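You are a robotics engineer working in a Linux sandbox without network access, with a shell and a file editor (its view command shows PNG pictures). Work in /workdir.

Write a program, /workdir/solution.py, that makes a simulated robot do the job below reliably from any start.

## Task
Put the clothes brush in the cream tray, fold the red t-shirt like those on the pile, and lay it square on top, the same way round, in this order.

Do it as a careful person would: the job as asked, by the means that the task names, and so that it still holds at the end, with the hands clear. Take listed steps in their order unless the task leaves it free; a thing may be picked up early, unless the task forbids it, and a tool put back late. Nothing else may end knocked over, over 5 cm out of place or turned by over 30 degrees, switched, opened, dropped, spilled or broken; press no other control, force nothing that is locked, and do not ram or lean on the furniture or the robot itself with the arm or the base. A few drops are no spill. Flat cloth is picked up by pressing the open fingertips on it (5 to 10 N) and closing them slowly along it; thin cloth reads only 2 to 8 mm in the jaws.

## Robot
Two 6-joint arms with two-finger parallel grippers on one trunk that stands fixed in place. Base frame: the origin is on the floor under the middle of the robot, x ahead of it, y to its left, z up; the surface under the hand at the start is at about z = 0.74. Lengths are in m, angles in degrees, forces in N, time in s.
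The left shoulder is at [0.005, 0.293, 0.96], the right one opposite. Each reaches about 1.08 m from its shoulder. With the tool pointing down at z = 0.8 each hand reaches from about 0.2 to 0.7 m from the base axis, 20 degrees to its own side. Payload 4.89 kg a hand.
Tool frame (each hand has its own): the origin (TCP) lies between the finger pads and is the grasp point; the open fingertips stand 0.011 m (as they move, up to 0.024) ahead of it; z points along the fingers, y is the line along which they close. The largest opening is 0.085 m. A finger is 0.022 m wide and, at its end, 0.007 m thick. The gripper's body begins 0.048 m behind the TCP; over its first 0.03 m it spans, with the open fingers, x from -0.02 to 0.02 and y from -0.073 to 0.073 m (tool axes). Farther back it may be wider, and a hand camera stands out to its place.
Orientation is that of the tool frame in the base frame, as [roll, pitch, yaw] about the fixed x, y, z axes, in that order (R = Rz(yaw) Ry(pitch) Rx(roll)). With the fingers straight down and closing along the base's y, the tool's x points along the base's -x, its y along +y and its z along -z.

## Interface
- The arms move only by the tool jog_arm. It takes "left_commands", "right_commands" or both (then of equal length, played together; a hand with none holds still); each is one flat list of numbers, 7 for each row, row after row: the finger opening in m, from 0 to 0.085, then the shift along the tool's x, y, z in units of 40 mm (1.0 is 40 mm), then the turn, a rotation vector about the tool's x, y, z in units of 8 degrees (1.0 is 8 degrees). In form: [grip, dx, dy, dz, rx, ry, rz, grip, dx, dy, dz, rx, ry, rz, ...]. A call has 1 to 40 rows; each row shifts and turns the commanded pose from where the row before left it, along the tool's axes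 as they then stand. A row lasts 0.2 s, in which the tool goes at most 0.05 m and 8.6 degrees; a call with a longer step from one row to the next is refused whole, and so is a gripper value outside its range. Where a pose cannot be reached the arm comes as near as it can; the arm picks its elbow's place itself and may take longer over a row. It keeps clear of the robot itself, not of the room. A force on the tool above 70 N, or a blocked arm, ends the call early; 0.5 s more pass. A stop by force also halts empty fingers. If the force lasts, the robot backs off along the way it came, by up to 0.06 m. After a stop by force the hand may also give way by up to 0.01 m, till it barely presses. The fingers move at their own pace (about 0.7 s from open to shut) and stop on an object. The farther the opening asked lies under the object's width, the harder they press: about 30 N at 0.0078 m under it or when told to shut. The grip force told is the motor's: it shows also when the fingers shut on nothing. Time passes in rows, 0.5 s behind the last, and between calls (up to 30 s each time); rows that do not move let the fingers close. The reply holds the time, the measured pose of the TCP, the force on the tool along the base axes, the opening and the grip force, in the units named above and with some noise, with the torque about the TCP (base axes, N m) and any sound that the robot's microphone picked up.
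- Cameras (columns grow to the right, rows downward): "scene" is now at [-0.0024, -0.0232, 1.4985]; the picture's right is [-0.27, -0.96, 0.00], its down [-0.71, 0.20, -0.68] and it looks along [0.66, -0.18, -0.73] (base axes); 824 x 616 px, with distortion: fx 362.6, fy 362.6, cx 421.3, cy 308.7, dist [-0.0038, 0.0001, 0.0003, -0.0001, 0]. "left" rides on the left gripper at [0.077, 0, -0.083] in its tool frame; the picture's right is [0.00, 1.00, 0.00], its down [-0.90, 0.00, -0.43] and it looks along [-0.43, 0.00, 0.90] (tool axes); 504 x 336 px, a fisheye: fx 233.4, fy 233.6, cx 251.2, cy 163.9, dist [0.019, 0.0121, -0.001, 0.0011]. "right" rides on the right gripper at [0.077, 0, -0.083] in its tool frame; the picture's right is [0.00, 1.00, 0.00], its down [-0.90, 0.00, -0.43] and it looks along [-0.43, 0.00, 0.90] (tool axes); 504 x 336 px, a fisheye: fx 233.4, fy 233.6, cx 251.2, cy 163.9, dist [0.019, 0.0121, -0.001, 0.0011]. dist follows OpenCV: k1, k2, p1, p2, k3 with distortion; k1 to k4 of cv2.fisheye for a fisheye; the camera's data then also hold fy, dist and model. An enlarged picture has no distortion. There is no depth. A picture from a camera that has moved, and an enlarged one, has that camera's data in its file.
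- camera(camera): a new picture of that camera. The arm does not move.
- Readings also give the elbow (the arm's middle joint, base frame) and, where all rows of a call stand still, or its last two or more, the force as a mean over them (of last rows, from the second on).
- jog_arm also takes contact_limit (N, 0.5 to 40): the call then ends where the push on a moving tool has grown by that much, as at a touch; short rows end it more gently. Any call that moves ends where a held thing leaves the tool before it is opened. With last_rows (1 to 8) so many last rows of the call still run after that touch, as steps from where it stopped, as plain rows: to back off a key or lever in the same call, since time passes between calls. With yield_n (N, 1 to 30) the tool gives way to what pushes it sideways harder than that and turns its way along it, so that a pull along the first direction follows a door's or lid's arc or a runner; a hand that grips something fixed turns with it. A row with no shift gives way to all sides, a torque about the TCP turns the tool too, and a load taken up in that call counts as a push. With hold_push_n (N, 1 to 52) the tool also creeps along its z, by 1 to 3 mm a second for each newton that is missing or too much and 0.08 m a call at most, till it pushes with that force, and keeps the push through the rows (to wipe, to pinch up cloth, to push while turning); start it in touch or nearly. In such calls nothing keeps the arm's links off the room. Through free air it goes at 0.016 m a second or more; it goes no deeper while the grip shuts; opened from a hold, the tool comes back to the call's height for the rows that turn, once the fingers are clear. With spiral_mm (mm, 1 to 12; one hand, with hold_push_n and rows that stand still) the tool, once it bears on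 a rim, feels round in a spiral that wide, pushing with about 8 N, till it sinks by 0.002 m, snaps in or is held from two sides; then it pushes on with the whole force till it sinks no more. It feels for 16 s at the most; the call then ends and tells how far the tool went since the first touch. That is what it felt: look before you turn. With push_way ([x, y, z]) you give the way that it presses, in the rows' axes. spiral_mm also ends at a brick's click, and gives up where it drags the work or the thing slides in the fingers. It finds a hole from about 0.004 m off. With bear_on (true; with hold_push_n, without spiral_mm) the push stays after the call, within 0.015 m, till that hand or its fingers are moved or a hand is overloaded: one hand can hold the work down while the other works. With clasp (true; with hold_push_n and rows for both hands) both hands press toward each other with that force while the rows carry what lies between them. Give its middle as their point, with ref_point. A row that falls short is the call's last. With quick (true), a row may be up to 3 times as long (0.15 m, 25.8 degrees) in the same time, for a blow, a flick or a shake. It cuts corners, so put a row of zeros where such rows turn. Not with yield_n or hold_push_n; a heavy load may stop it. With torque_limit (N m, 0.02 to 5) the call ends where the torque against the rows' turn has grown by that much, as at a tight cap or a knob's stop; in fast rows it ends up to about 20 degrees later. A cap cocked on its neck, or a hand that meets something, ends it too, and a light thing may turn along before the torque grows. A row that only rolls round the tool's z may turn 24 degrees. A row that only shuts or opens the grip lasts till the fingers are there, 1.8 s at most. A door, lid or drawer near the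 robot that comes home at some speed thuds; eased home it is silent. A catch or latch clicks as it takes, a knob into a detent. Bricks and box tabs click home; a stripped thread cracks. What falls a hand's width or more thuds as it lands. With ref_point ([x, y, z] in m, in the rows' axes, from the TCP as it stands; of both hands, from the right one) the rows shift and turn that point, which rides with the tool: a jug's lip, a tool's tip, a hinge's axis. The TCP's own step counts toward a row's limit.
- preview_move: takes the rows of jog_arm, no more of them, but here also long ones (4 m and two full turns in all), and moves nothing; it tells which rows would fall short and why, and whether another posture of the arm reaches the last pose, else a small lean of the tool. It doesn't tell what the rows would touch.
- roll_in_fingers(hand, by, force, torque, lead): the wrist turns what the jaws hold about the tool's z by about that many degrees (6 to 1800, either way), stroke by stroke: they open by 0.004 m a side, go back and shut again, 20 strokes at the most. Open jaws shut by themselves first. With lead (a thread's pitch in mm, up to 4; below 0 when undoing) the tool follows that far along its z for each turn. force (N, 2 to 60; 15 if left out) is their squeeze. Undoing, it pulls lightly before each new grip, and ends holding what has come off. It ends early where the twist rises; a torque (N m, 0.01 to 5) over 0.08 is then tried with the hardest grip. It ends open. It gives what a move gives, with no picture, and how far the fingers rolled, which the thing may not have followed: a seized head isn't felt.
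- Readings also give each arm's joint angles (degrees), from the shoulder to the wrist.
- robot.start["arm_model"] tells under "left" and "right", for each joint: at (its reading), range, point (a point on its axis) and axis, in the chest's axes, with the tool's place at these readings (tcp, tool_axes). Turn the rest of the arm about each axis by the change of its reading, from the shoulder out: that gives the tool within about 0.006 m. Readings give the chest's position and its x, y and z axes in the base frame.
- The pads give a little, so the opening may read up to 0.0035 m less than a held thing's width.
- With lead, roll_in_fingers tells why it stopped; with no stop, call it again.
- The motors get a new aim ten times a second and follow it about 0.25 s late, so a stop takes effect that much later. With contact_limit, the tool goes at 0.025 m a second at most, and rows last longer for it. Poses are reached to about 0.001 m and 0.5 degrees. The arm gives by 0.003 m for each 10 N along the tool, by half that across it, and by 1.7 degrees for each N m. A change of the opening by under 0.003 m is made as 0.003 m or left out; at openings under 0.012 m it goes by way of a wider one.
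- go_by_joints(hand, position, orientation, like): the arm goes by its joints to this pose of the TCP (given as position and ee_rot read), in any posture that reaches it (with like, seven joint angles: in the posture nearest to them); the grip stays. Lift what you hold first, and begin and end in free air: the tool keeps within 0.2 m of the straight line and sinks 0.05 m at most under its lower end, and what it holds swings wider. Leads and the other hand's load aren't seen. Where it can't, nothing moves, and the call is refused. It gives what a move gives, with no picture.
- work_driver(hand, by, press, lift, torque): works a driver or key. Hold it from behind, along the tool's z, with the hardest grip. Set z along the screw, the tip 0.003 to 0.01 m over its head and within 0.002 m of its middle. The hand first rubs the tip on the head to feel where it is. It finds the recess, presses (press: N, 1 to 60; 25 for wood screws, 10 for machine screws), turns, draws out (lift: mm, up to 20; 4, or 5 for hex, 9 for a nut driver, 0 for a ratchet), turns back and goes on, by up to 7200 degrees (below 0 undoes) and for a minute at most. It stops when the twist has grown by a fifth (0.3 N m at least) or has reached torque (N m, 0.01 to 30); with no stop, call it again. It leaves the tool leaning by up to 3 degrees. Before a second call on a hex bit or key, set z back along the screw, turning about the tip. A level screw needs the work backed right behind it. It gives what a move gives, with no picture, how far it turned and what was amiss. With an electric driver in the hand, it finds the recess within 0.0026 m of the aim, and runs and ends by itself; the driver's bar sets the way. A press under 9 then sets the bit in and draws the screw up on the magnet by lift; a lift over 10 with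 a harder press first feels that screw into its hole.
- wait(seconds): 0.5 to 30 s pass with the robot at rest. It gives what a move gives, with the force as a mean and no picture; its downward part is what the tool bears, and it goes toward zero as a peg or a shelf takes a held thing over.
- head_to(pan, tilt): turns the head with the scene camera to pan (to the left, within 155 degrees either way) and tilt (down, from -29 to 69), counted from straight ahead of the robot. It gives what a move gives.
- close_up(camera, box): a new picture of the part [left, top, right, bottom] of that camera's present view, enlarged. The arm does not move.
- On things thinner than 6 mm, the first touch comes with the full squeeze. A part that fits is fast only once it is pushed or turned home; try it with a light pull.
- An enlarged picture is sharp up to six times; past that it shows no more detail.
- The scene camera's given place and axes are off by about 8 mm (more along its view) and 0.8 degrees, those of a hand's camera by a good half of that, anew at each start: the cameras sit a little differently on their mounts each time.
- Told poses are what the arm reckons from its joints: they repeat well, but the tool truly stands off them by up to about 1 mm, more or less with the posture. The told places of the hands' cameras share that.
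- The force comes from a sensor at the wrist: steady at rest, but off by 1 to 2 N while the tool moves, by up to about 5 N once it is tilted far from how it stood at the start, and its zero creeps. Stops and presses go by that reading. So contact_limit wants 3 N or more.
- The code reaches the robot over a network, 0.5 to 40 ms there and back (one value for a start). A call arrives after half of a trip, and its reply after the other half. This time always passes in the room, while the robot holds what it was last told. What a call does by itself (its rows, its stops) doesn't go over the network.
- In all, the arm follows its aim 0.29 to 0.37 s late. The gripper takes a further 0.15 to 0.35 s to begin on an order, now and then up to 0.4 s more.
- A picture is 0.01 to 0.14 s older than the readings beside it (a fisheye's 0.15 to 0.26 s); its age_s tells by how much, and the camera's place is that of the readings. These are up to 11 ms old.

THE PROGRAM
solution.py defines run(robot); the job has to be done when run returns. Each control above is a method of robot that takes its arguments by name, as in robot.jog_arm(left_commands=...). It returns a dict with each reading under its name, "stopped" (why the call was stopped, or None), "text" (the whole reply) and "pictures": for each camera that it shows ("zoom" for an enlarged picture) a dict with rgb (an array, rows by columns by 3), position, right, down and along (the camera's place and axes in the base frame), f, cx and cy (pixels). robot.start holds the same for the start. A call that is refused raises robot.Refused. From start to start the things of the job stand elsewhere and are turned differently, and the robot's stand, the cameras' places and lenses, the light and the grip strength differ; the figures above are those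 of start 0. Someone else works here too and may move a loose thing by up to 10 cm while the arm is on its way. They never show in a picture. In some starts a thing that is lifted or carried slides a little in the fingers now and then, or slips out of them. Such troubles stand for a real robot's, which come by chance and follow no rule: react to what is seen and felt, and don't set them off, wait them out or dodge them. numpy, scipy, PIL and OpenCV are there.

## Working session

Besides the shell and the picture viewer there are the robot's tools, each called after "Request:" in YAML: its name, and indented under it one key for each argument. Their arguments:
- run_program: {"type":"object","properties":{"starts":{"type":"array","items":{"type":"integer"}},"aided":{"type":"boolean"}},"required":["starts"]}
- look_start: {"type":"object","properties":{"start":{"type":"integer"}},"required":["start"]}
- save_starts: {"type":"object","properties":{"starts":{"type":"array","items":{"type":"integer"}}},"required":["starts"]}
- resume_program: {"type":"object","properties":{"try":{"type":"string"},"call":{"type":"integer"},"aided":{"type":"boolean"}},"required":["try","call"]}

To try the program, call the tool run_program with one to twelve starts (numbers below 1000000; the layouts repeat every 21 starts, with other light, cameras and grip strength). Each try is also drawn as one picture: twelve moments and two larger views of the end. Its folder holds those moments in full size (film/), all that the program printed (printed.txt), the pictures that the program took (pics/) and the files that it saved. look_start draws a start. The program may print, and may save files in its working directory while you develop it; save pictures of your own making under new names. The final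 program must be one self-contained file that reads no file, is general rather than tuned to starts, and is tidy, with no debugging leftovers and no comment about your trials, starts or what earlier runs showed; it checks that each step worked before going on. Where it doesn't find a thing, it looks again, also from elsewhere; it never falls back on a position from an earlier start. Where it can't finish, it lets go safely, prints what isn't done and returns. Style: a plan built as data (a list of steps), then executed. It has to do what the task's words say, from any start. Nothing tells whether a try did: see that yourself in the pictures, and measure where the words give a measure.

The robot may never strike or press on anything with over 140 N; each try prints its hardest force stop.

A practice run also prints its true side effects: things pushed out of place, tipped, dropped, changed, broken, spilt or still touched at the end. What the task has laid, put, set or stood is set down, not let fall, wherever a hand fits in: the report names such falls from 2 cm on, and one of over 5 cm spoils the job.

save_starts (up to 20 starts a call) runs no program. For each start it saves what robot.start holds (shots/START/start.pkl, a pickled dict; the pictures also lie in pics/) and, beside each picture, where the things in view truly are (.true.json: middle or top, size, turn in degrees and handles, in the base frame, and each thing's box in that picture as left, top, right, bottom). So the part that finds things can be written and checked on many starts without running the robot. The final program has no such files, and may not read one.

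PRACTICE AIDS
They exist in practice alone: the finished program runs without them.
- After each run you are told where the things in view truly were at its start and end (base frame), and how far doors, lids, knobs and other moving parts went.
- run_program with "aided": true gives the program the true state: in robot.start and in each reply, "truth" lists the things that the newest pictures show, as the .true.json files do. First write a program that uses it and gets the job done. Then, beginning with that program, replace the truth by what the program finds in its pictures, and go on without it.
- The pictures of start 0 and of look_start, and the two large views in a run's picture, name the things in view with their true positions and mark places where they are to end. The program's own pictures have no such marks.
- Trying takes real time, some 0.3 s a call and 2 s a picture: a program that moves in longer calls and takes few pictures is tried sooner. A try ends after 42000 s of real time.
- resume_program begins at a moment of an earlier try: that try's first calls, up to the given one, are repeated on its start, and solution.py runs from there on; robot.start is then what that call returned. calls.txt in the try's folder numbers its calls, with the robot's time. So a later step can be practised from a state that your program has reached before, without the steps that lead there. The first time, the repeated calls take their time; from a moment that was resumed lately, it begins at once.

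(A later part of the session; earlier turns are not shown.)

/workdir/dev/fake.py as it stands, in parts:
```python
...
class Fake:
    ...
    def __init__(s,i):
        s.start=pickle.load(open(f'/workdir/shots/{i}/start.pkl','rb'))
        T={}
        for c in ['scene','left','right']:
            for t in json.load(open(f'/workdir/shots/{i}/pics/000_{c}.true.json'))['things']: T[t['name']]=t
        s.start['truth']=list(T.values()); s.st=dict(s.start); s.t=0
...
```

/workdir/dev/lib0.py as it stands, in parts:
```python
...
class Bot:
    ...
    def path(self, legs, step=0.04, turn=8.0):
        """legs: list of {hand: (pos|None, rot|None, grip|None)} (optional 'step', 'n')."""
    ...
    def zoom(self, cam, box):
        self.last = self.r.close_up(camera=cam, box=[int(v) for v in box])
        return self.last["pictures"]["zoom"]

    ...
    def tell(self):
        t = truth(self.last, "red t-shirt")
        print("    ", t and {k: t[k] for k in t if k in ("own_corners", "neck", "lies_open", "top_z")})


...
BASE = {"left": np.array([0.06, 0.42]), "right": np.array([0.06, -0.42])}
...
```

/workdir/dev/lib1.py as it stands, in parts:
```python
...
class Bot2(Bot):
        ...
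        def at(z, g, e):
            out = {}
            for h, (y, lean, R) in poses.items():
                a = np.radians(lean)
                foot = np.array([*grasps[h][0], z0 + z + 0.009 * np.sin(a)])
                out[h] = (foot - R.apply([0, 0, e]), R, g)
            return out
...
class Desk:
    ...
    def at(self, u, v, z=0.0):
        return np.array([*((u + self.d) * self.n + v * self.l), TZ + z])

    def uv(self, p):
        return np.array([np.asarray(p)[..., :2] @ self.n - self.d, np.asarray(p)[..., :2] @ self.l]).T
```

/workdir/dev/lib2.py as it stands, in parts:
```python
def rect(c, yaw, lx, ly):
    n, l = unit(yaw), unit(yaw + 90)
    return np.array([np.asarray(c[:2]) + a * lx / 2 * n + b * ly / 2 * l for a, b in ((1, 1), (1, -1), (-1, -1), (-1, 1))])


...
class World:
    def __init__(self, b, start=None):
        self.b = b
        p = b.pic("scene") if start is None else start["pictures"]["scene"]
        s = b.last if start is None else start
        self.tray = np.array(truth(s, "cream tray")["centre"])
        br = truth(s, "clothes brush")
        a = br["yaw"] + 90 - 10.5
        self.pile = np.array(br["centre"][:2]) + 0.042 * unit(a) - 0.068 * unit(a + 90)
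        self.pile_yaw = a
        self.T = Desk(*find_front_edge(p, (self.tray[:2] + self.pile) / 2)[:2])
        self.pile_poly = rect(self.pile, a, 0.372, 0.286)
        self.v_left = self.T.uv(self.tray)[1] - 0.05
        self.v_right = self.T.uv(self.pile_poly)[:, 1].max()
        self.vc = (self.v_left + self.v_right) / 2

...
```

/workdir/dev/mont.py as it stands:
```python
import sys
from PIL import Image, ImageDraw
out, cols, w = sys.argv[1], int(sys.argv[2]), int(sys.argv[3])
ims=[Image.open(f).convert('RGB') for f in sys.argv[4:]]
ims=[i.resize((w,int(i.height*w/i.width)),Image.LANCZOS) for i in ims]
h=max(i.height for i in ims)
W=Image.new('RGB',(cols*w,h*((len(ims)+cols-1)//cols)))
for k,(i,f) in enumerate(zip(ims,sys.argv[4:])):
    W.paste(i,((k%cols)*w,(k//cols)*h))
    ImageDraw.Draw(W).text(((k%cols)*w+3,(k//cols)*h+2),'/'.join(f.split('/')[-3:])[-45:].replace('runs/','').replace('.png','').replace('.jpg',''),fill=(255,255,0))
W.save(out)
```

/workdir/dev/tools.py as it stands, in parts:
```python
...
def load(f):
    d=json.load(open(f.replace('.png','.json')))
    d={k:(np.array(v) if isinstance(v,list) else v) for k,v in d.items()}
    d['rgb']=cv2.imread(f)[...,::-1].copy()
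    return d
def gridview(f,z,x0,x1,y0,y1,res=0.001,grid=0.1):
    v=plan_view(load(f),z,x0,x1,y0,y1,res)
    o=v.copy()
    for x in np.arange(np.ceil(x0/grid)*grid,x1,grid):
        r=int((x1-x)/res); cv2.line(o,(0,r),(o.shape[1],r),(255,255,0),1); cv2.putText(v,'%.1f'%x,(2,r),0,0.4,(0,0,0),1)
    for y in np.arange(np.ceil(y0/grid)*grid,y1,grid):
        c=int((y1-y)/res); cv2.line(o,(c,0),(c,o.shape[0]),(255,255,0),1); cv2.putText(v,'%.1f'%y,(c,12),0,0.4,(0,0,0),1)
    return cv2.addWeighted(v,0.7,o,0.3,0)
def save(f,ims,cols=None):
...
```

```bash
cd /workdir && for s in 8 1 3 19 14 9; do echo == $s; grep -v "^ *closing" runs/010_start$s/log.txt | cut -c1-230; done; ls runs/010_start8/pics; F=""; for s in 8 1 3 19 14 9; do F="$F $(ls runs/010_start$s/pics/*zoom*.png | tail -1)"; done; python3 dev/mont.py /tmp/m.png 3 600 $F
```

```text
== 8
     {'top_z': 1.498, 'own_corners': [[0.514, -0.077, 1.142], [0.547, -0.071, 1.295], [0.517, -0.103, 1.113], [0.492, 0.057, 0.942]], 'lies_open': 0.08, 'neck': [0.632, 0.002, 1.023]}
     {'top_z': 1.156, 'own_corners': [[0.629, 0.231, 0.81], [0.654, 0.248, 0.949], [0.649, 0.186, 0.777], [0.537, 0.257, 0.741]], 'lies_open': 0.1, 'neck': [0.659, 0.246, 0.742]}
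hang 0.608 tip [0.498 0.218]
pinch {'right': (42, 0, 3.2, 0.1, 0.0019, 24.9)} t 24.4
STOPPED stopped in row 7 (left hand): the arm was blocked (arm near the other  
     {'top_z': 1.632, 'own_corners': [[0.644, 0.076, 1.115], [0.49, 0.163, 0.868], [0.607, 0.087, 0.931], [0.538, 0.12, 1.601]], 'lies_open': 0.1, 'neck': [0.524, 0.041, 1.261]}
     {'top_z': 1.335, 'own_corners': [[0.809, -0.132, 0.804], [0.551, 0.007, 0.743], [0.712, -0.043, 0.741], [0.716, -0.174, 1.296]], 'lies_open': 0.14, 'neck': [0.665, -0.205, 0.953]}
hang 0.792 tip [ 0.55  -0.006]
pinch {'left': (-77, 0, 6.9, -0.1, 0.0029, 6.4)} t 47.8
STOPPED stopped in row 2 (right hand): the force on the tool changed by as muc 
taut at 0.768 [ 0.8 -3.4 -0.4] [ 0.2  3.4 -1.2] t 53.8
     {'top_z': 1.332, 'own_corners': [[0.506, 0.094, 1.041], [0.449, 0.353, 1.327], [0.513, 0.155, 0.846], [0.536, -0.344, 1.305]], 'lies_open': 0.15, 'neck': [0.518, -0.191, 0.982]}
     {'top_z': 0.81, 'own_corners': [[0.76, 0.111, 0.751], [0.9, 0.398, 0.809], [0.504, 0.154, 0.741], [0.989, -0.299, 0.789]], 'lies_open': 0.65, 'neck': [0.673, -0.182, 0.742]}
     {'top_z': 0.773, 'own_corners': [[0.759, 0.111, 0.751], [0.957, 0.405, 0.757], [0.504, 0.154, 0.741], [0.991, -0.283, 0.758]], 'lies_open': 0.68, 'neck': [0.673, -0.182, 0.742]}
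parked t 66.9 real 1363 | l [0.449, 0.551, 1.05] F[0.6, -0.4, -0.3] o0.0607 g0.1 | r [0.48, -0.528, 1.1] F[0.1, 0.2, -0.3] o0.06 g0.0
== 1
     {'top_z': 1.506, 'own_corners': [[0.58, -0.166, 1.157], [0.631, -0.151, 1.304], [0.593, -0.197, 1.128], [0.578, -0.026, 0.948]], 'lies_open': 0.09, 'neck': [0.721, -0.113, 1.034]}
     {'top_z': 1.138, 'own_corners': [[0.693, 0.167, 0.799], [0.776, 0.161, 0.925], [0.8, 0.082, 0.752], [0.632, 0.158, 0.741]], 'lies_open': 0.12, 'neck': [0.748, 0.153, 0.742]}
hang 0.588 tip [0.601 0.14 ]
pinch {'right': (48, 0, 8.7, 0.5, 0.0043, 38.6)} t 23.4
STOPPED None 
     {'top_z': 1.639, 'own_corners': [[0.681, 0.118, 1.135], [0.628, 0.124, 0.906], [0.664, 0.023, 0.963], [0.631, 0.038, 1.632]], 'lies_open': 0.1, 'neck': [0.692, -0.01, 1.286]}
     {'top_z': 1.268, 'own_corners': [[0.848, -0.142, 0.764], [0.669, 0.101, 0.742], [0.71, -0.068, 0.742], [0.774, -0.271, 1.259]], 'lies_open': 0.18, 'neck': [0.792, -0.285, 0.895]}
hang 0.724 tip [0.665 0.1  ]
pinch {'left': (-97, 0, 7.3, -0.4, 0.0033, 10.8)} t 46.6
STOPPED stopped in row 3 (right hand): the force on the tool changed by as muc 
taut at 0.722 [ 0.1 -2.4 -1. ] [-0.5  2.8 -0.8] t 53.6
     {'top_z': 1.335, 'own_corners': [[0.626, 0.151, 1.03], [0.604, 0.428, 1.32], [0.625, 0.228, 0.861], [0.599, -0.27, 1.322]], 'lies_open': 0.15, 'neck': [0.571, -0.121, 0.989]}
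     {'top_z': 0.821, 'own_corners': [[0.862, 0.143, 0.742], [1.06, 0.401, 0.791], [0.638, 0.219, 0.741], [1.047, -0.279, 0.805]], 'lies_open': 0.63, 'neck': [0.758, -0.139, 0.742]}
     {'top_z': 0.771, 'own_corners': [[0.863, 0.143, 0.742], [1.091, 0.449, 0.742], [0.638, 0.219, 0.741], [1.089, -0.272, 0.745]], 'lies_open': 0.67, 'neck': [0.757, -0.138, 0.742]}
parked t 65.8 real 1397 | l [0.45, 0.671, 1.05] F[-0.1, 0.2, 0.0] o0.0601 g0.0 | r [0.478, -0.45, 1.1] F[0.2, 0.4, -0.2] o0.0601 g0.0
== 3
     {'top_z': 1.5, 'own_corners': [[0.498, -0.022, 1.131], [0.545, 0.068, 1.271], [0.514, 0.056, 1.098], [0.445, 0.09, 0.958]], 'lies_open': 0.1, 'neck': [0.613, 0.036, 1.046]}
     {'top_z': 1.183, 'own_corners': [[0.658, -0.392, 0.841], [0.68, -0.274, 0.951], [0.678, -0.306, 0.766], [0.546, -0.207, 0.741]], 'lies_open': 0.14, 'neck': [0.72, -0.184, 0.749]}
hang 0.632 tip [ 0.582 -0.052]
pinch {'left': (-70, 0, 7.7, -0.5, 0.0044, 7.2)} t 26.3
     {'top_z': 1.636, 'own_corners': [[0.491, -0.118, 1.061], [0.642, -0.108, 0.925], [0.493, -0.054, 1.108], [0.517, -0.07, 1.498]], 'lies_open': 0.08, 'neck': [0.499, -0.142, 1.467]}
     {'top_z': 1.127, 'own_corners': [[0.459, -0.07, 0.747], [0.64, -0.125, 0.742], [0.519, 0.044, 0.741], [0.662, 0.246, 0.985]], 'lies_open': 0.22, 'neck': [0.628, 0.169, 0.951]}
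hang 0.580 tip [ 0.568 -0.194]
pinch {'right': (74, 0, 13.6, 4.7, 0.0076, 22.3)} t 48.0
STOPPED stopped in row 3 (left hand): the force on the tool changed by as much 
taut at 0.583 [ 0.2 -2.4 -0.7] [-0.3  3.  -1.5] t 54.4
     {'top_z': 1.343, 'own_corners': [[0.477, -0.316, 1.091], [0.464, -0.351, 1.22], [0.507, -0.069, 0.873], [0.498, 0.191, 1.191]], 'lies_open': 0.11, 'neck': [0.526, 0.196, 1.139]}
     {'top_z': 0.821, 'own_corners': [[0.766, -0.334, 0.753], [0.876, -0.386, 0.761], [0.563, -0.074, 0.744], [0.879, 0.197, 0.756]], 'lies_open': 0.52, 'neck': [0.84, 0.182, 0.742]}
     {'top_z': 0.8, 'own_corners': [[0.767, -0.334, 0.753], [0.884, -0.391, 0.762], [0.564, -0.074, 0.744], [0.878, 0.201, 0.753]], 'lies_open': 0.57, 'neck': [0.84, 0.182, 0.742]}
parked t 65.6 real 1426 | l [0.45, 0.55, 1.05] F[0.0, -0.2, 0.2] o0.06 g0.0 | r [0.48, -0.539, 1.101] F[-0.9, -0.4, -0.6] o0.06 g0.0
== 19
     {'top_z': 1.514, 'own_corners': [[0.56, -0.203, 1.192], [0.55, -0.184, 1.322], [0.591, -0.164, 1.09], [0.478, -0.163, 0.965]], 'lies_open': 0.08, 'neck': [0.611, -0.101, 1.012]}
     {'top_z': 1.173, 'own_corners': [[0.727, 0.143, 0.837], [0.714, 0.133, 0.963], [0.726, 0.159, 0.742], [0.571, 0.042, 0.741]], 'lies_open': 0.13, 'neck': [0.679, 0.192, 0.748]}
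hang 0.608 tip [0.587 0.03 ]
pinch {'right': (83, 0, 6.6, 0.4, 0.0046, 6.6)} t 30.8
     {'top_z': 1.632, 'own_corners': [[0.495, 0.031, 1.098], [0.629, -0.03, 0.872], [0.486, 0.126, 0.947], [0.541, 0.031, 1.603]], 'lies_open': 0.09, 'neck': [0.476, 0.006, 1.275]}
     {'top_z': 1.248, 'own_corners': [[0.611, -0.131, 0.758], [0.65, -0.027, 0.741], [0.49, 0.002, 0.745], [0.659, -0.292, 1.227]], 'lies_open': 0.21, 'neck': [0.63, -0.269, 0.868]}
hang 0.704 tip [0.505 0.038]
pinch {'left': (-51, 0, 9.3, 0.7, 0.0061, 16.0)} t 50.5
STOPPED stopped in row 2 (right hand): the force on the tool changed by as muc 
taut at 0.658 [ 0.  -2.6 -1.3] [ 0.6  3.1 -0.1] t 55.4
     {'top_z': 1.336, 'own_corners': [[0.405, -0.135, 0.822], [0.448, 0.301, 0.847], [0.432, 0.348, 1.301], [0.39, -0.277, 1.314]], 'lies_open': 0.11, 'neck': [0.404, 0.042, 1.163]}
     {'top_z': 0.815, 'own_corners': [[0.523, -0.125, 0.745], [0.5, 0.298, 0.742], [0.885, 0.322, 0.779], [0.842, -0.3, 0.788]], 'lies_open': 0.64, 'neck': [0.752, 0.025, 0.746]}
     {'top_z': 0.775, 'own_corners': [[0.523, -0.125, 0.745], [0.502, 0.299, 0.742], [0.882, 0.349, 0.762], [0.854, -0.332, 0.748]], 'lies_open': 0.67, 'neck': [0.751, 0.024, 0.746]}
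parked t 67.5 real 1497 | l [0.448, 0.612, 1.05] F[-0.1, 0.2, 0.1] o0.0608 g0.1 | r [0.478, -0.453, 1.101] F[-0.3, 0.4, 0.7] o0.0597 g0.0
== 14
     {'top_z': 1.5, 'own_corners': [[0.549, -0.142, 1.152], [0.545, -0.157, 1.305], [0.565, -0.146, 1.085], [0.492, -0.058, 0.935]], 'lies_open': 0.08, 'neck': [0.651, -0.119, 1.022]}
     {'top_z': 1.165, 'own_corners': [[0.664, 0.179, 0.817], [0.703, 0.177, 0.952], [0.696, 0.173, 0.752], [0.533, 0.154, 0.741]], 'lies_open': 0.09, 'neck': [0.732, 0.155, 0.755]}
hang 0.616 tip [0.498 0.132]
pinch {'right': (41, 0, 8.7, 1.4, 0.0036, 20.3)} t 24.8
     {'top_z': 1.634, 'own_corners': [[0.572, 0.009, 1.177], [0.627, 0.151, 0.956], [0.472, 0.118, 0.975], [0.55, 0.07, 1.607]], 'lies_open': 0.09, 'neck': [0.564, -0.016, 1.274]}
     {'top_z': 1.26, 'own_corners': [[0.705, -0.244, 0.779], [0.665, 0.036, 0.741], [0.536, -0.037, 0.741], [0.686, -0.242, 1.224]], 'lies_open': 0.16, 'neck': [0.691, -0.283, 0.876]}
hang 0.716 tip [0.632 0.068]
pinch {'left': (-85, 0, 12.8, 6.5, 0.0032, 20.3)} t 46.7
STOPPED stopped in row 2 (left hand): the force on the tool changed by as much 
taut at 0.675 [-0.1 -3.8  0.9] [-0.1  3.6 -0.9] t 52.8
     {'top_z': 1.335, 'own_corners': [[0.359, 0.063, 1.018], [0.34, 0.339, 1.294], [0.337, 0.23, 0.906], [0.359, -0.285, 1.298]], 'lies_open': 0.14, 'neck': [0.324, -0.133, 0.984]}
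     {'top_z': 0.816, 'own_corners': [[0.6, 0.073, 0.741], [0.804, 0.344, 0.772], [0.436, 0.228, 0.742], [0.811, -0.284, 0.783]], 'lies_open': 0.58, 'neck': [0.516, -0.133, 0.742]}
     {'top_z': 0.779, 'own_corners': [[0.6, 0.075, 0.741], [0.805, 0.374, 0.759], [0.435, 0.228, 0.742], [0.82, -0.271, 0.753]], 'lies_open': 0.63, 'neck': [0.519, -0.132, 0.742]}
parked t 63.5 real 1406 | l [0.451, 0.596, 1.052] F[-0.1, 1.2, 0.9] o0.0604 g0.0 | r [0.479, -0.459, 1.102] F[0.0, 0.1, 0.0] o0.0604 g0.1
== 9
     {'top_z': 1.512, 'own_corners': [[0.57, -0.122, 1.179], [0.633, -0.138, 1.335], [0.652, -0.118, 1.103], [0.506, -0.038, 0.94]], 'lies_open': 0.09, 'neck': [0.63, -0.092, 1.011]}
     {'top_z': 1.184, 'own_corners': [[0.734, 0.193, 0.846], [0.771, 0.209, 0.977], [0.782, 0.289, 0.758], [0.586, 0.093, 0.741]], 'lies_open': 0.13, 'neck': [0.702, 0.194, 0.752]}
hang 0.624 tip [0.593 0.092]
pinch {'right': (77, 0, 4.9, -0.4, 0.0049, 10.9)} t 27.1
     {'top_z': 1.633, 'own_corners': [[0.514, 0.075, 1.115], [0.646, 0.008, 0.897], [0.526, 0.162, 0.966], [0.567, 0.066, 1.6]], 'lies_open': 0.09, 'neck': [0.523, 0.025, 1.296]}
     {'top_z': 1.209, 'own_corners': [[0.584, -0.06, 0.765], [0.64, 0.006, 0.742], [0.554, 0.122, 0.75], [0.709, -0.246, 1.196]], 'lies_open': 0.2, 'neck': [0.649, -0.198, 0.852]}
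hang 0.664 tip [0.569 0.166]
pinch {'left': (-78, 0, 4.6, -0.1, 0.0021, 40.0)} t 47.1
STOPPED stopped in row 3 (left hand): the force on the tool changed by as much 
taut at 0.676 [ 0.  -1.9 -0.7] [-0.4  2.4 -1. ] t 53.8
     {'top_z': 1.339, 'own_corners': [[0.526, -0.199, 0.812], [0.545, 0.231, 0.816], [0.554, 0.355, 1.329], [0.539, -0.285, 1.322]], 'lies_open': 0.13, 'neck': [0.541, 0.011, 1.171]}
     {'top_z': 0.819, 'own_corners': [[0.676, -0.194, 0.744], [0.67, 0.228, 0.741], [1.009, 0.354, 0.809], [0.995, -0.267, 0.794]], 'lies_open': 0.63, 'neck': [0.884, 0.016, 0.752]}
     {'top_z': 0.772, 'own_corners': [[0.676, -0.194, 0.744], [0.67, 0.228, 0.741], [1.027, 0.355, 0.754], [1.022, -0.325, 0.758]], 'lies_open': 0.66, 'neck': [0.883, 0.016, 0.752]}
parked t 65.0 real 1409 | l [0.45, 0.569, 1.05] F[-0.1, -0.3, 0.0] o0.0598 g0.1 | r [0.479, -0.48, 1.1] F[1.0, 0.0, -0.5] o0.0605 g0.2
000_left.json
000_left.png
000_right.json
000_right.png
000_scene.json
000_scene.png
006_scene.json
006_scene.png
008_scene.json
008_scene.png
009_zoom.json
009_zoom.png
020_scene.json
020_scene.png
022_scene.json
022_scene.png
023_zoom.json
023_zoom.png
033_scene.json
033_scene.png
036_scene.json
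036_scene.png
040_scene.json
040_scene.png
041_zoom.json
041_zoom.png
```

View /tmp/m.png

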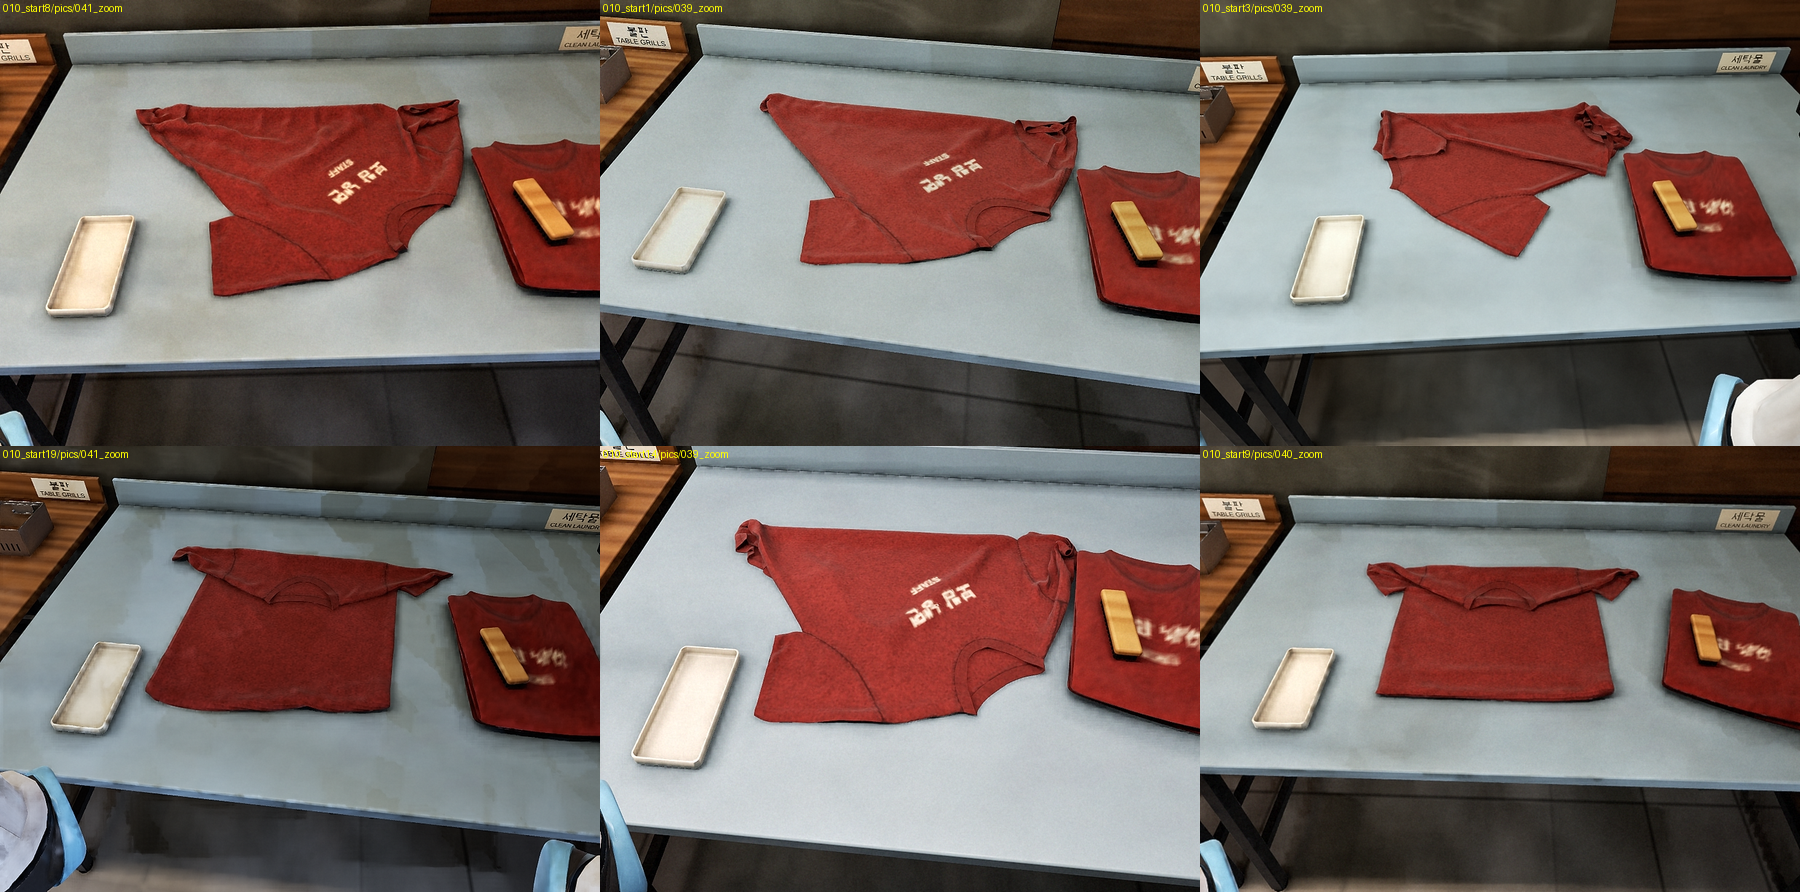

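```bash
cd /workdir
cat > dev/layouts.py <<'EOF'
import sys, pickle, json, numpy as np, cv2
src=''.join(open('/workdir/dev/lib%d.py'%i).read() for i in range(3))
exec(src)
import builtins
print=builtins.print
class B: pass
ims=[]; out={}
for i in range(20):
    st=pickle.load(open(f'/workdir/shots/{i}/start.pkl','rb'))
    T={}
    for c in ['scene','left','right']:
        for t in json.load(open(f'/workdir/shots/{i}/pics/000_{c}.true.json'))['things']: T[t['name']]=t
    st['truth']=list(T.values())
    W=World(None,st); D=W.T
    im=np.full((330,440,3),255,np.uint8)
    v0=D.uv(W.tray)[1]+0.23
    px=lambda p:(int((v0+0.3-D.uv(p)[1])*200),int((0.9-D.uv(p)[0])*200))
    cv2.fillPoly(im,[np.array([px(D.at(u,v)) for u,v in((0,v0),(0.8,v0),(0.8,v0-1.5),(0,v0-1.5))])],(220,220,220))
    cv2.fillPoly(im,[np.array([px(p) for p in W.pile_poly])],(60,60,200))
    cv2.fillPoly(im,[np.array([px(p) for p in rect(W.tray,T['cream tray']['yaw']+90,0.19,0.1)])],(120,200,220))
    cv2.circle(im,px(np.array(T['red t-shirt']['centre'])),20,(0,0,255),1)
    for h,c in(('left',(200,0,0)),('right',(0,140,0))):
        cv2.circle(im,px(BASE[h]),6,c,-1); cv2.circle(im,px(BASE[h]),208,c,1)
    cv2.putText(im,str(i),(5,20),0,0.7,(0,0,0),2)
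    ims.append(im)
    dl=np.linalg.norm(W.pile_poly-BASE['left'],axis=1); dr=np.linalg.norm(W.pile_poly-BASE['right'],axis=1)
    print(i,'a %.0f d %.2f'%(D.a,D.d),'pile yaw %.0f'%W.pile_yaw,'L: farL %.2f nearL %.2f nearR %.2f'%(dl[0],dl[3],dl[2]),'R: farL %.2f farR %.2f nearR %.2f'%(dr[0],dr[1],dr[2]),'gap %.2f'%(W.v_left-W.v_right),'pile u %.2f'%D.uv(W.pile)[0], 'to right end %.2f'%(D.uv(W.pile)[1]-(v0-1.5)))
    out[i]=dict(a=D.a,d=D.d,pile=W.pile.tolist(),pile_yaw=W.pile_yaw,tray=W.tray.tolist(),v0=v0)
json.dump(out,open('/workdir/dev/layouts.json','w'))
cv2.imwrite('/tmp/m.png',np.vstack([np.hstack(ims[k:k+4]) for k in range(0,20,4)]))
EOF
python3 dev/layouts.py
```

```text
0 a 3 d 0.41 pile yaw 6 L: farL 1.29 nearL 1.12 nearR 1.39 R: farL 0.86 farR 0.98 nearR 0.69 gap 0.68 pile u 0.30 to right end 0.38
1 a -2 d 0.50 pile yaw -0 L: farL 1.12 nearL 0.85 nearR 1.09 R: farL 0.91 farR 0.90 nearR 0.53 gap 0.67 pile u 0.28 to right end 0.40
2 a -6 d 0.34 pile yaw -6 L: farL 1.03 nearL 0.75 nearR 0.98 R: farL 0.82 farR 0.78 nearR 0.40 gap 0.69 pile u 0.35 to right end 0.39
3 a -2 d 0.41 pile yaw -8 L: farL 1.13 nearL 0.86 nearR 1.11 R: farL 0.79 farR 0.79 nearR 0.43 gap 0.55 pile u 0.26 to right end 0.51
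4 a 5 d 0.49 pile yaw -0 L: farL 1.27 nearL 1.02 nearR 1.26 R: farL 0.96 farR 1.00 nearR 0.65 gap 0.70 pile u 0.29 to right end 0.36
5 a -1 d 0.36 pile yaw -10 L: farL 1.02 nearL 0.72 nearR 0.95 R: farL 0.81 farR 0.74 nearR 0.37 gap 0.69 pile u 0.28 to right end 0.36
6 a -5 d 0.56 pile yaw -8 L: farL 1.12 nearL 0.83 nearR 1.05 R: farL 0.88 farR 0.85 nearR 0.48 gap 0.57 pile u 0.21 to right end 0.50
7 a -42 d 0.55 pile yaw -44 L: farL 1.35 nearL 1.02 nearR 1.21 R: farL 0.64 farR 0.68 nearR 0.37 gap 0.65 pile u 0.22 to right end 0.42
8 a 5 d 0.40 pile yaw 4 L: farL 1.08 nearL 0.85 nearR 1.11 R: farL 0.83 farR 0.85 nearR 0.50 gap 0.64 pile u 0.26 to right end 0.43
9 a 1 d 0.45 pile yaw -18 L: farL 1.25 nearL 0.92 nearR 1.11 R: farL 0.92 farR 0.88 nearR 0.51 gap 0.67 pile u 0.31 to right end 0.35
10 a 1 d 0.50 pile yaw -8 L: farL 1.23 nearL 0.92 nearR 1.12 R: farL 0.99 farR 0.96 nearR 0.58 gap 0.62 pile u 0.33 to right end 0.42
11 a 8 d 0.54 pile yaw 24 L: farL 1.13 nearL 0.97 nearR 1.25 R: farL 1.00 farR 1.08 nearR 0.76 gap 0.64 pile u 0.31 to right end 0.39
12 a 3 d 0.33 pile yaw 20 L: farL 0.72 nearL 0.54 nearR 0.82 R: farL 0.83 farR 0.78 nearR 0.41 gap 0.51 pile u 0.25 to right end 0.52
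13 a -0 d 0.46 pile yaw -16 L: farL 1.22 nearL 0.90 nearR 1.09 R: farL 0.92 farR 0.88 nearR 0.51 gap 0.59 pile u 0.31 to right end 0.45
14 a 0 d 0.26 pile yaw -14 L: farL 1.07 nearL 0.77 nearR 0.98 R: farL 0.80 farR 0.74 nearR 0.37 gap 0.52 pile u 0.37 to right end 0.52
15 a 5 d 0.38 pile yaw 6 L: farL 1.08 nearL 0.84 nearR 1.09 R: farL 0.89 farR 0.90 nearR 0.54 gap 0.62 pile u 0.35 to right end 0.46
16 a 6 d 0.45 pile yaw 2 L: farL 1.17 nearL 0.92 nearR 1.17 R: farL 0.92 farR 0.94 nearR 0.59 gap 0.58 pile u 0.29 to right end 0.48
17 a 8 d 0.50 pile yaw 4 L: farL 1.01 nearL 0.72 nearR 0.95 R: farL 0.97 farR 0.92 nearR 0.55 gap 0.59 pile u 0.25 to right end 0.48
18 a -5 d 0.49 pile yaw 10 L: farL 1.08 nearL 0.89 nearR 1.16 R: farL 0.84 farR 0.89 nearR 0.55 gap 0.69 pile u 0.27 to right end 0.34
19 a -4 d 0.31 pile yaw -2 L: farL 1.04 nearL 0.81 nearR 1.07 R: farL 0.75 farR 0.75 nearR 0.39 gap 0.66 pile u 0.32 to right end 0.42
```

View /tmp/m.png

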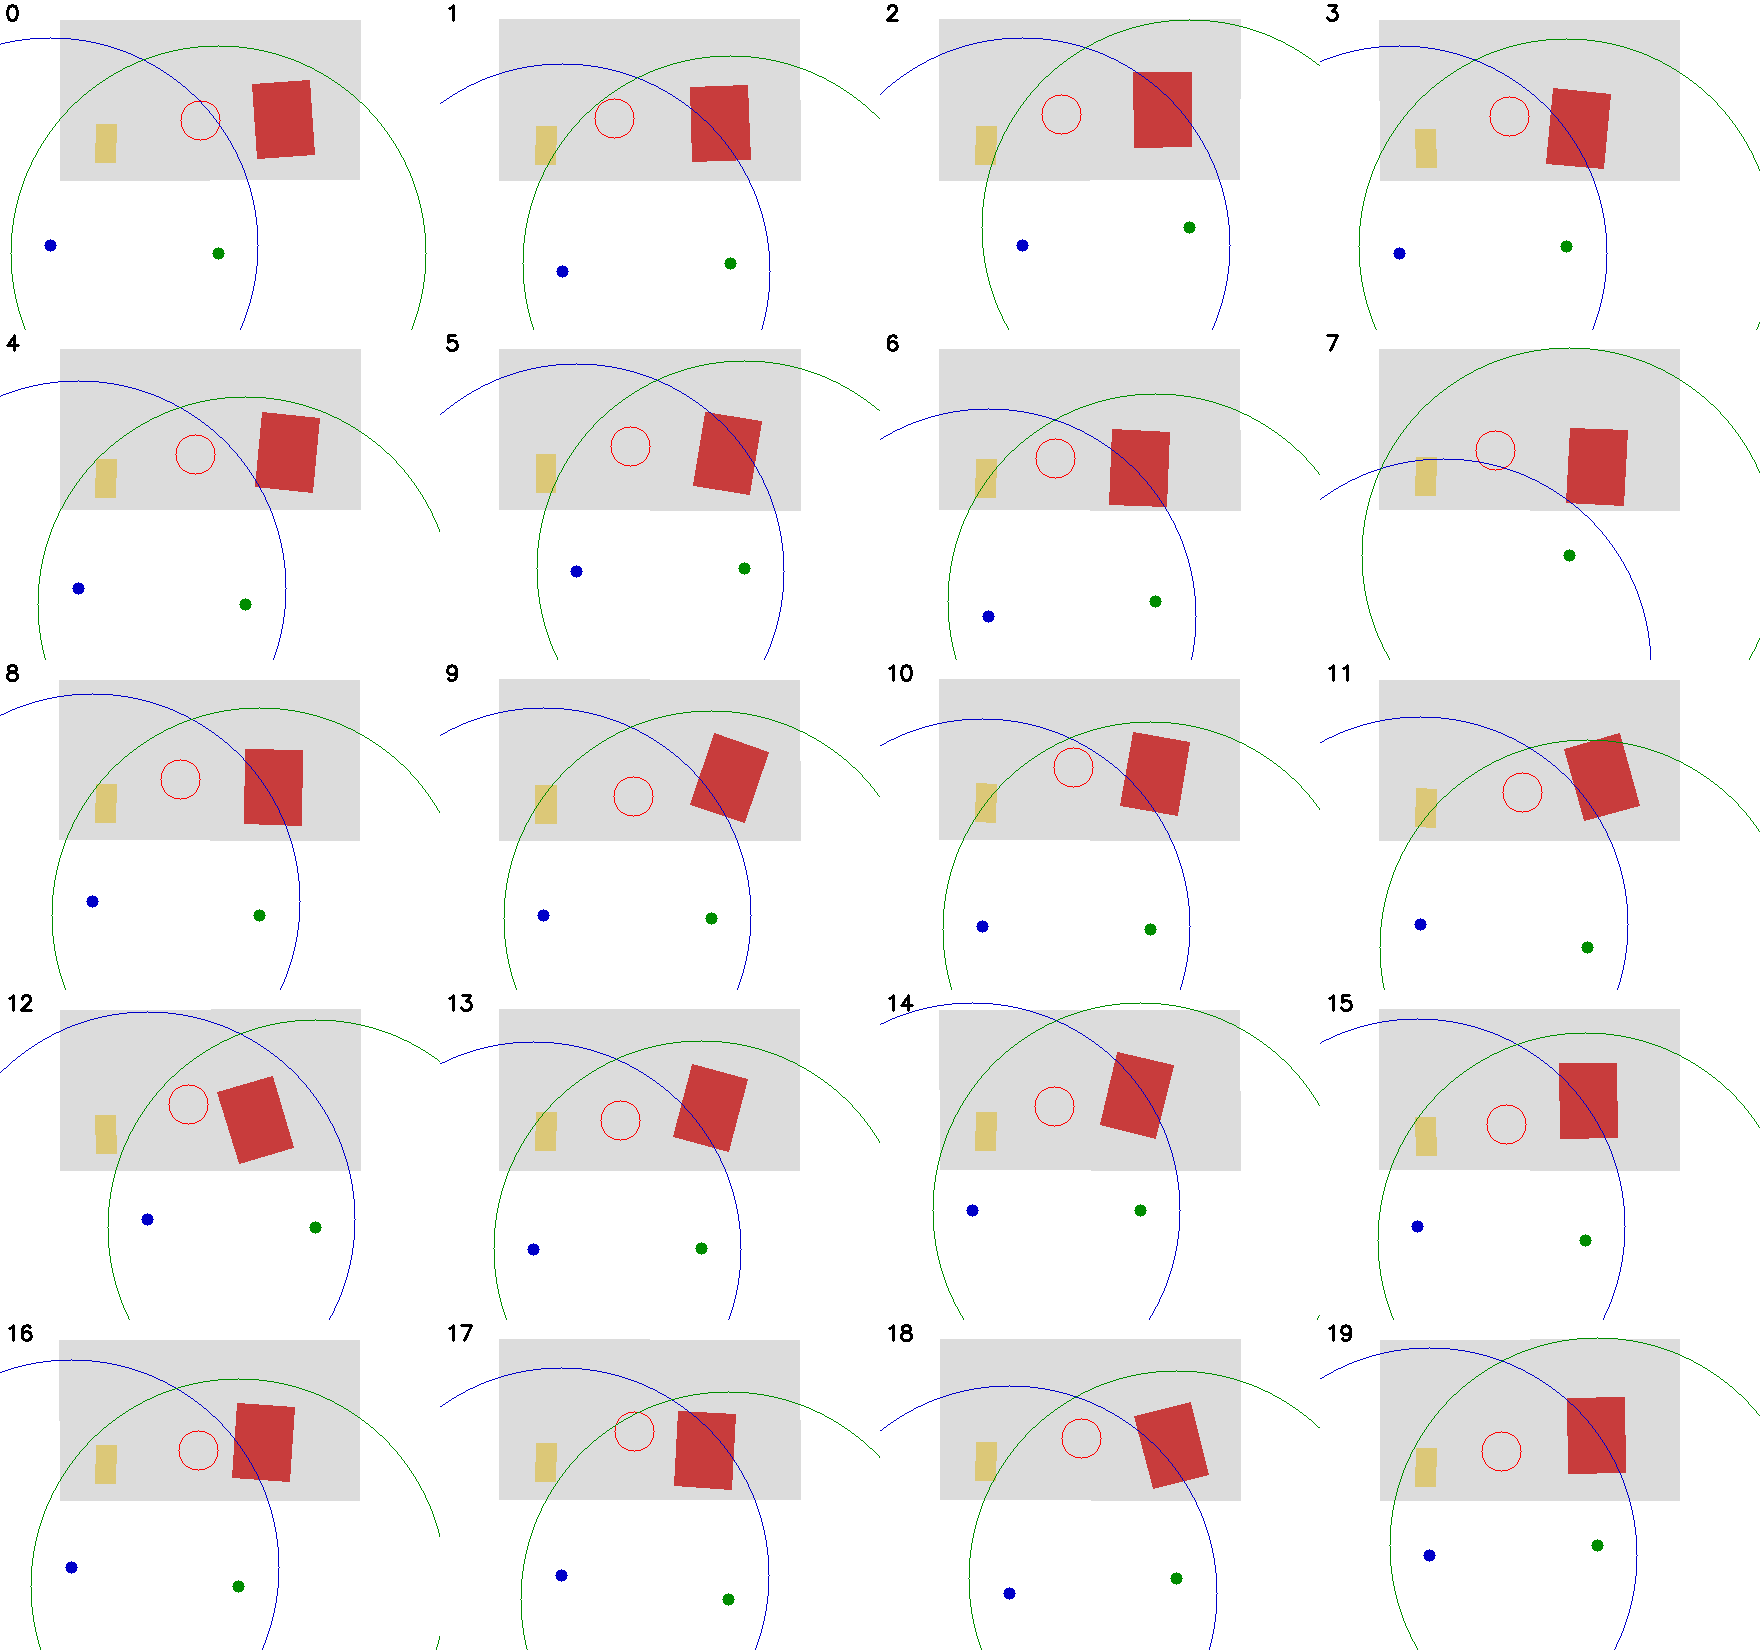

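```bash
cd /workdir
cat > /tmp/a.py <<'EOF'
import sys; sys.path.insert(0,'/workdir/dev')
from tools import *
ims=[]
for s,pts in ((8,[[0.759, 0.111], [0.957, 0.405], [0.504, 0.154], [0.991, -0.283],[0.673, -0.182]]),(9,[[0.676, -0.194], [0.67, 0.228], [1.027, 0.355], [1.022, -0.325],[0.883, 0.016]])):
    f=sorted(glob.glob(f'/workdir/runs/010_start{s}/pics/*zoom.png'))[-1]
    v=gridview(f,0.746,0.4,1.15,-0.45,0.5,0.001,0.05)
    for p in pts: cv2.circle(v,(int((0.5-p[1])*1000),int((1.15-p[0])*1000)),4,(0,255,0),-1)
    ims.append(v)
save('/tmp/m.png',ims)
EOF
python3 /tmp/a.py
```

```text
(no output)
```

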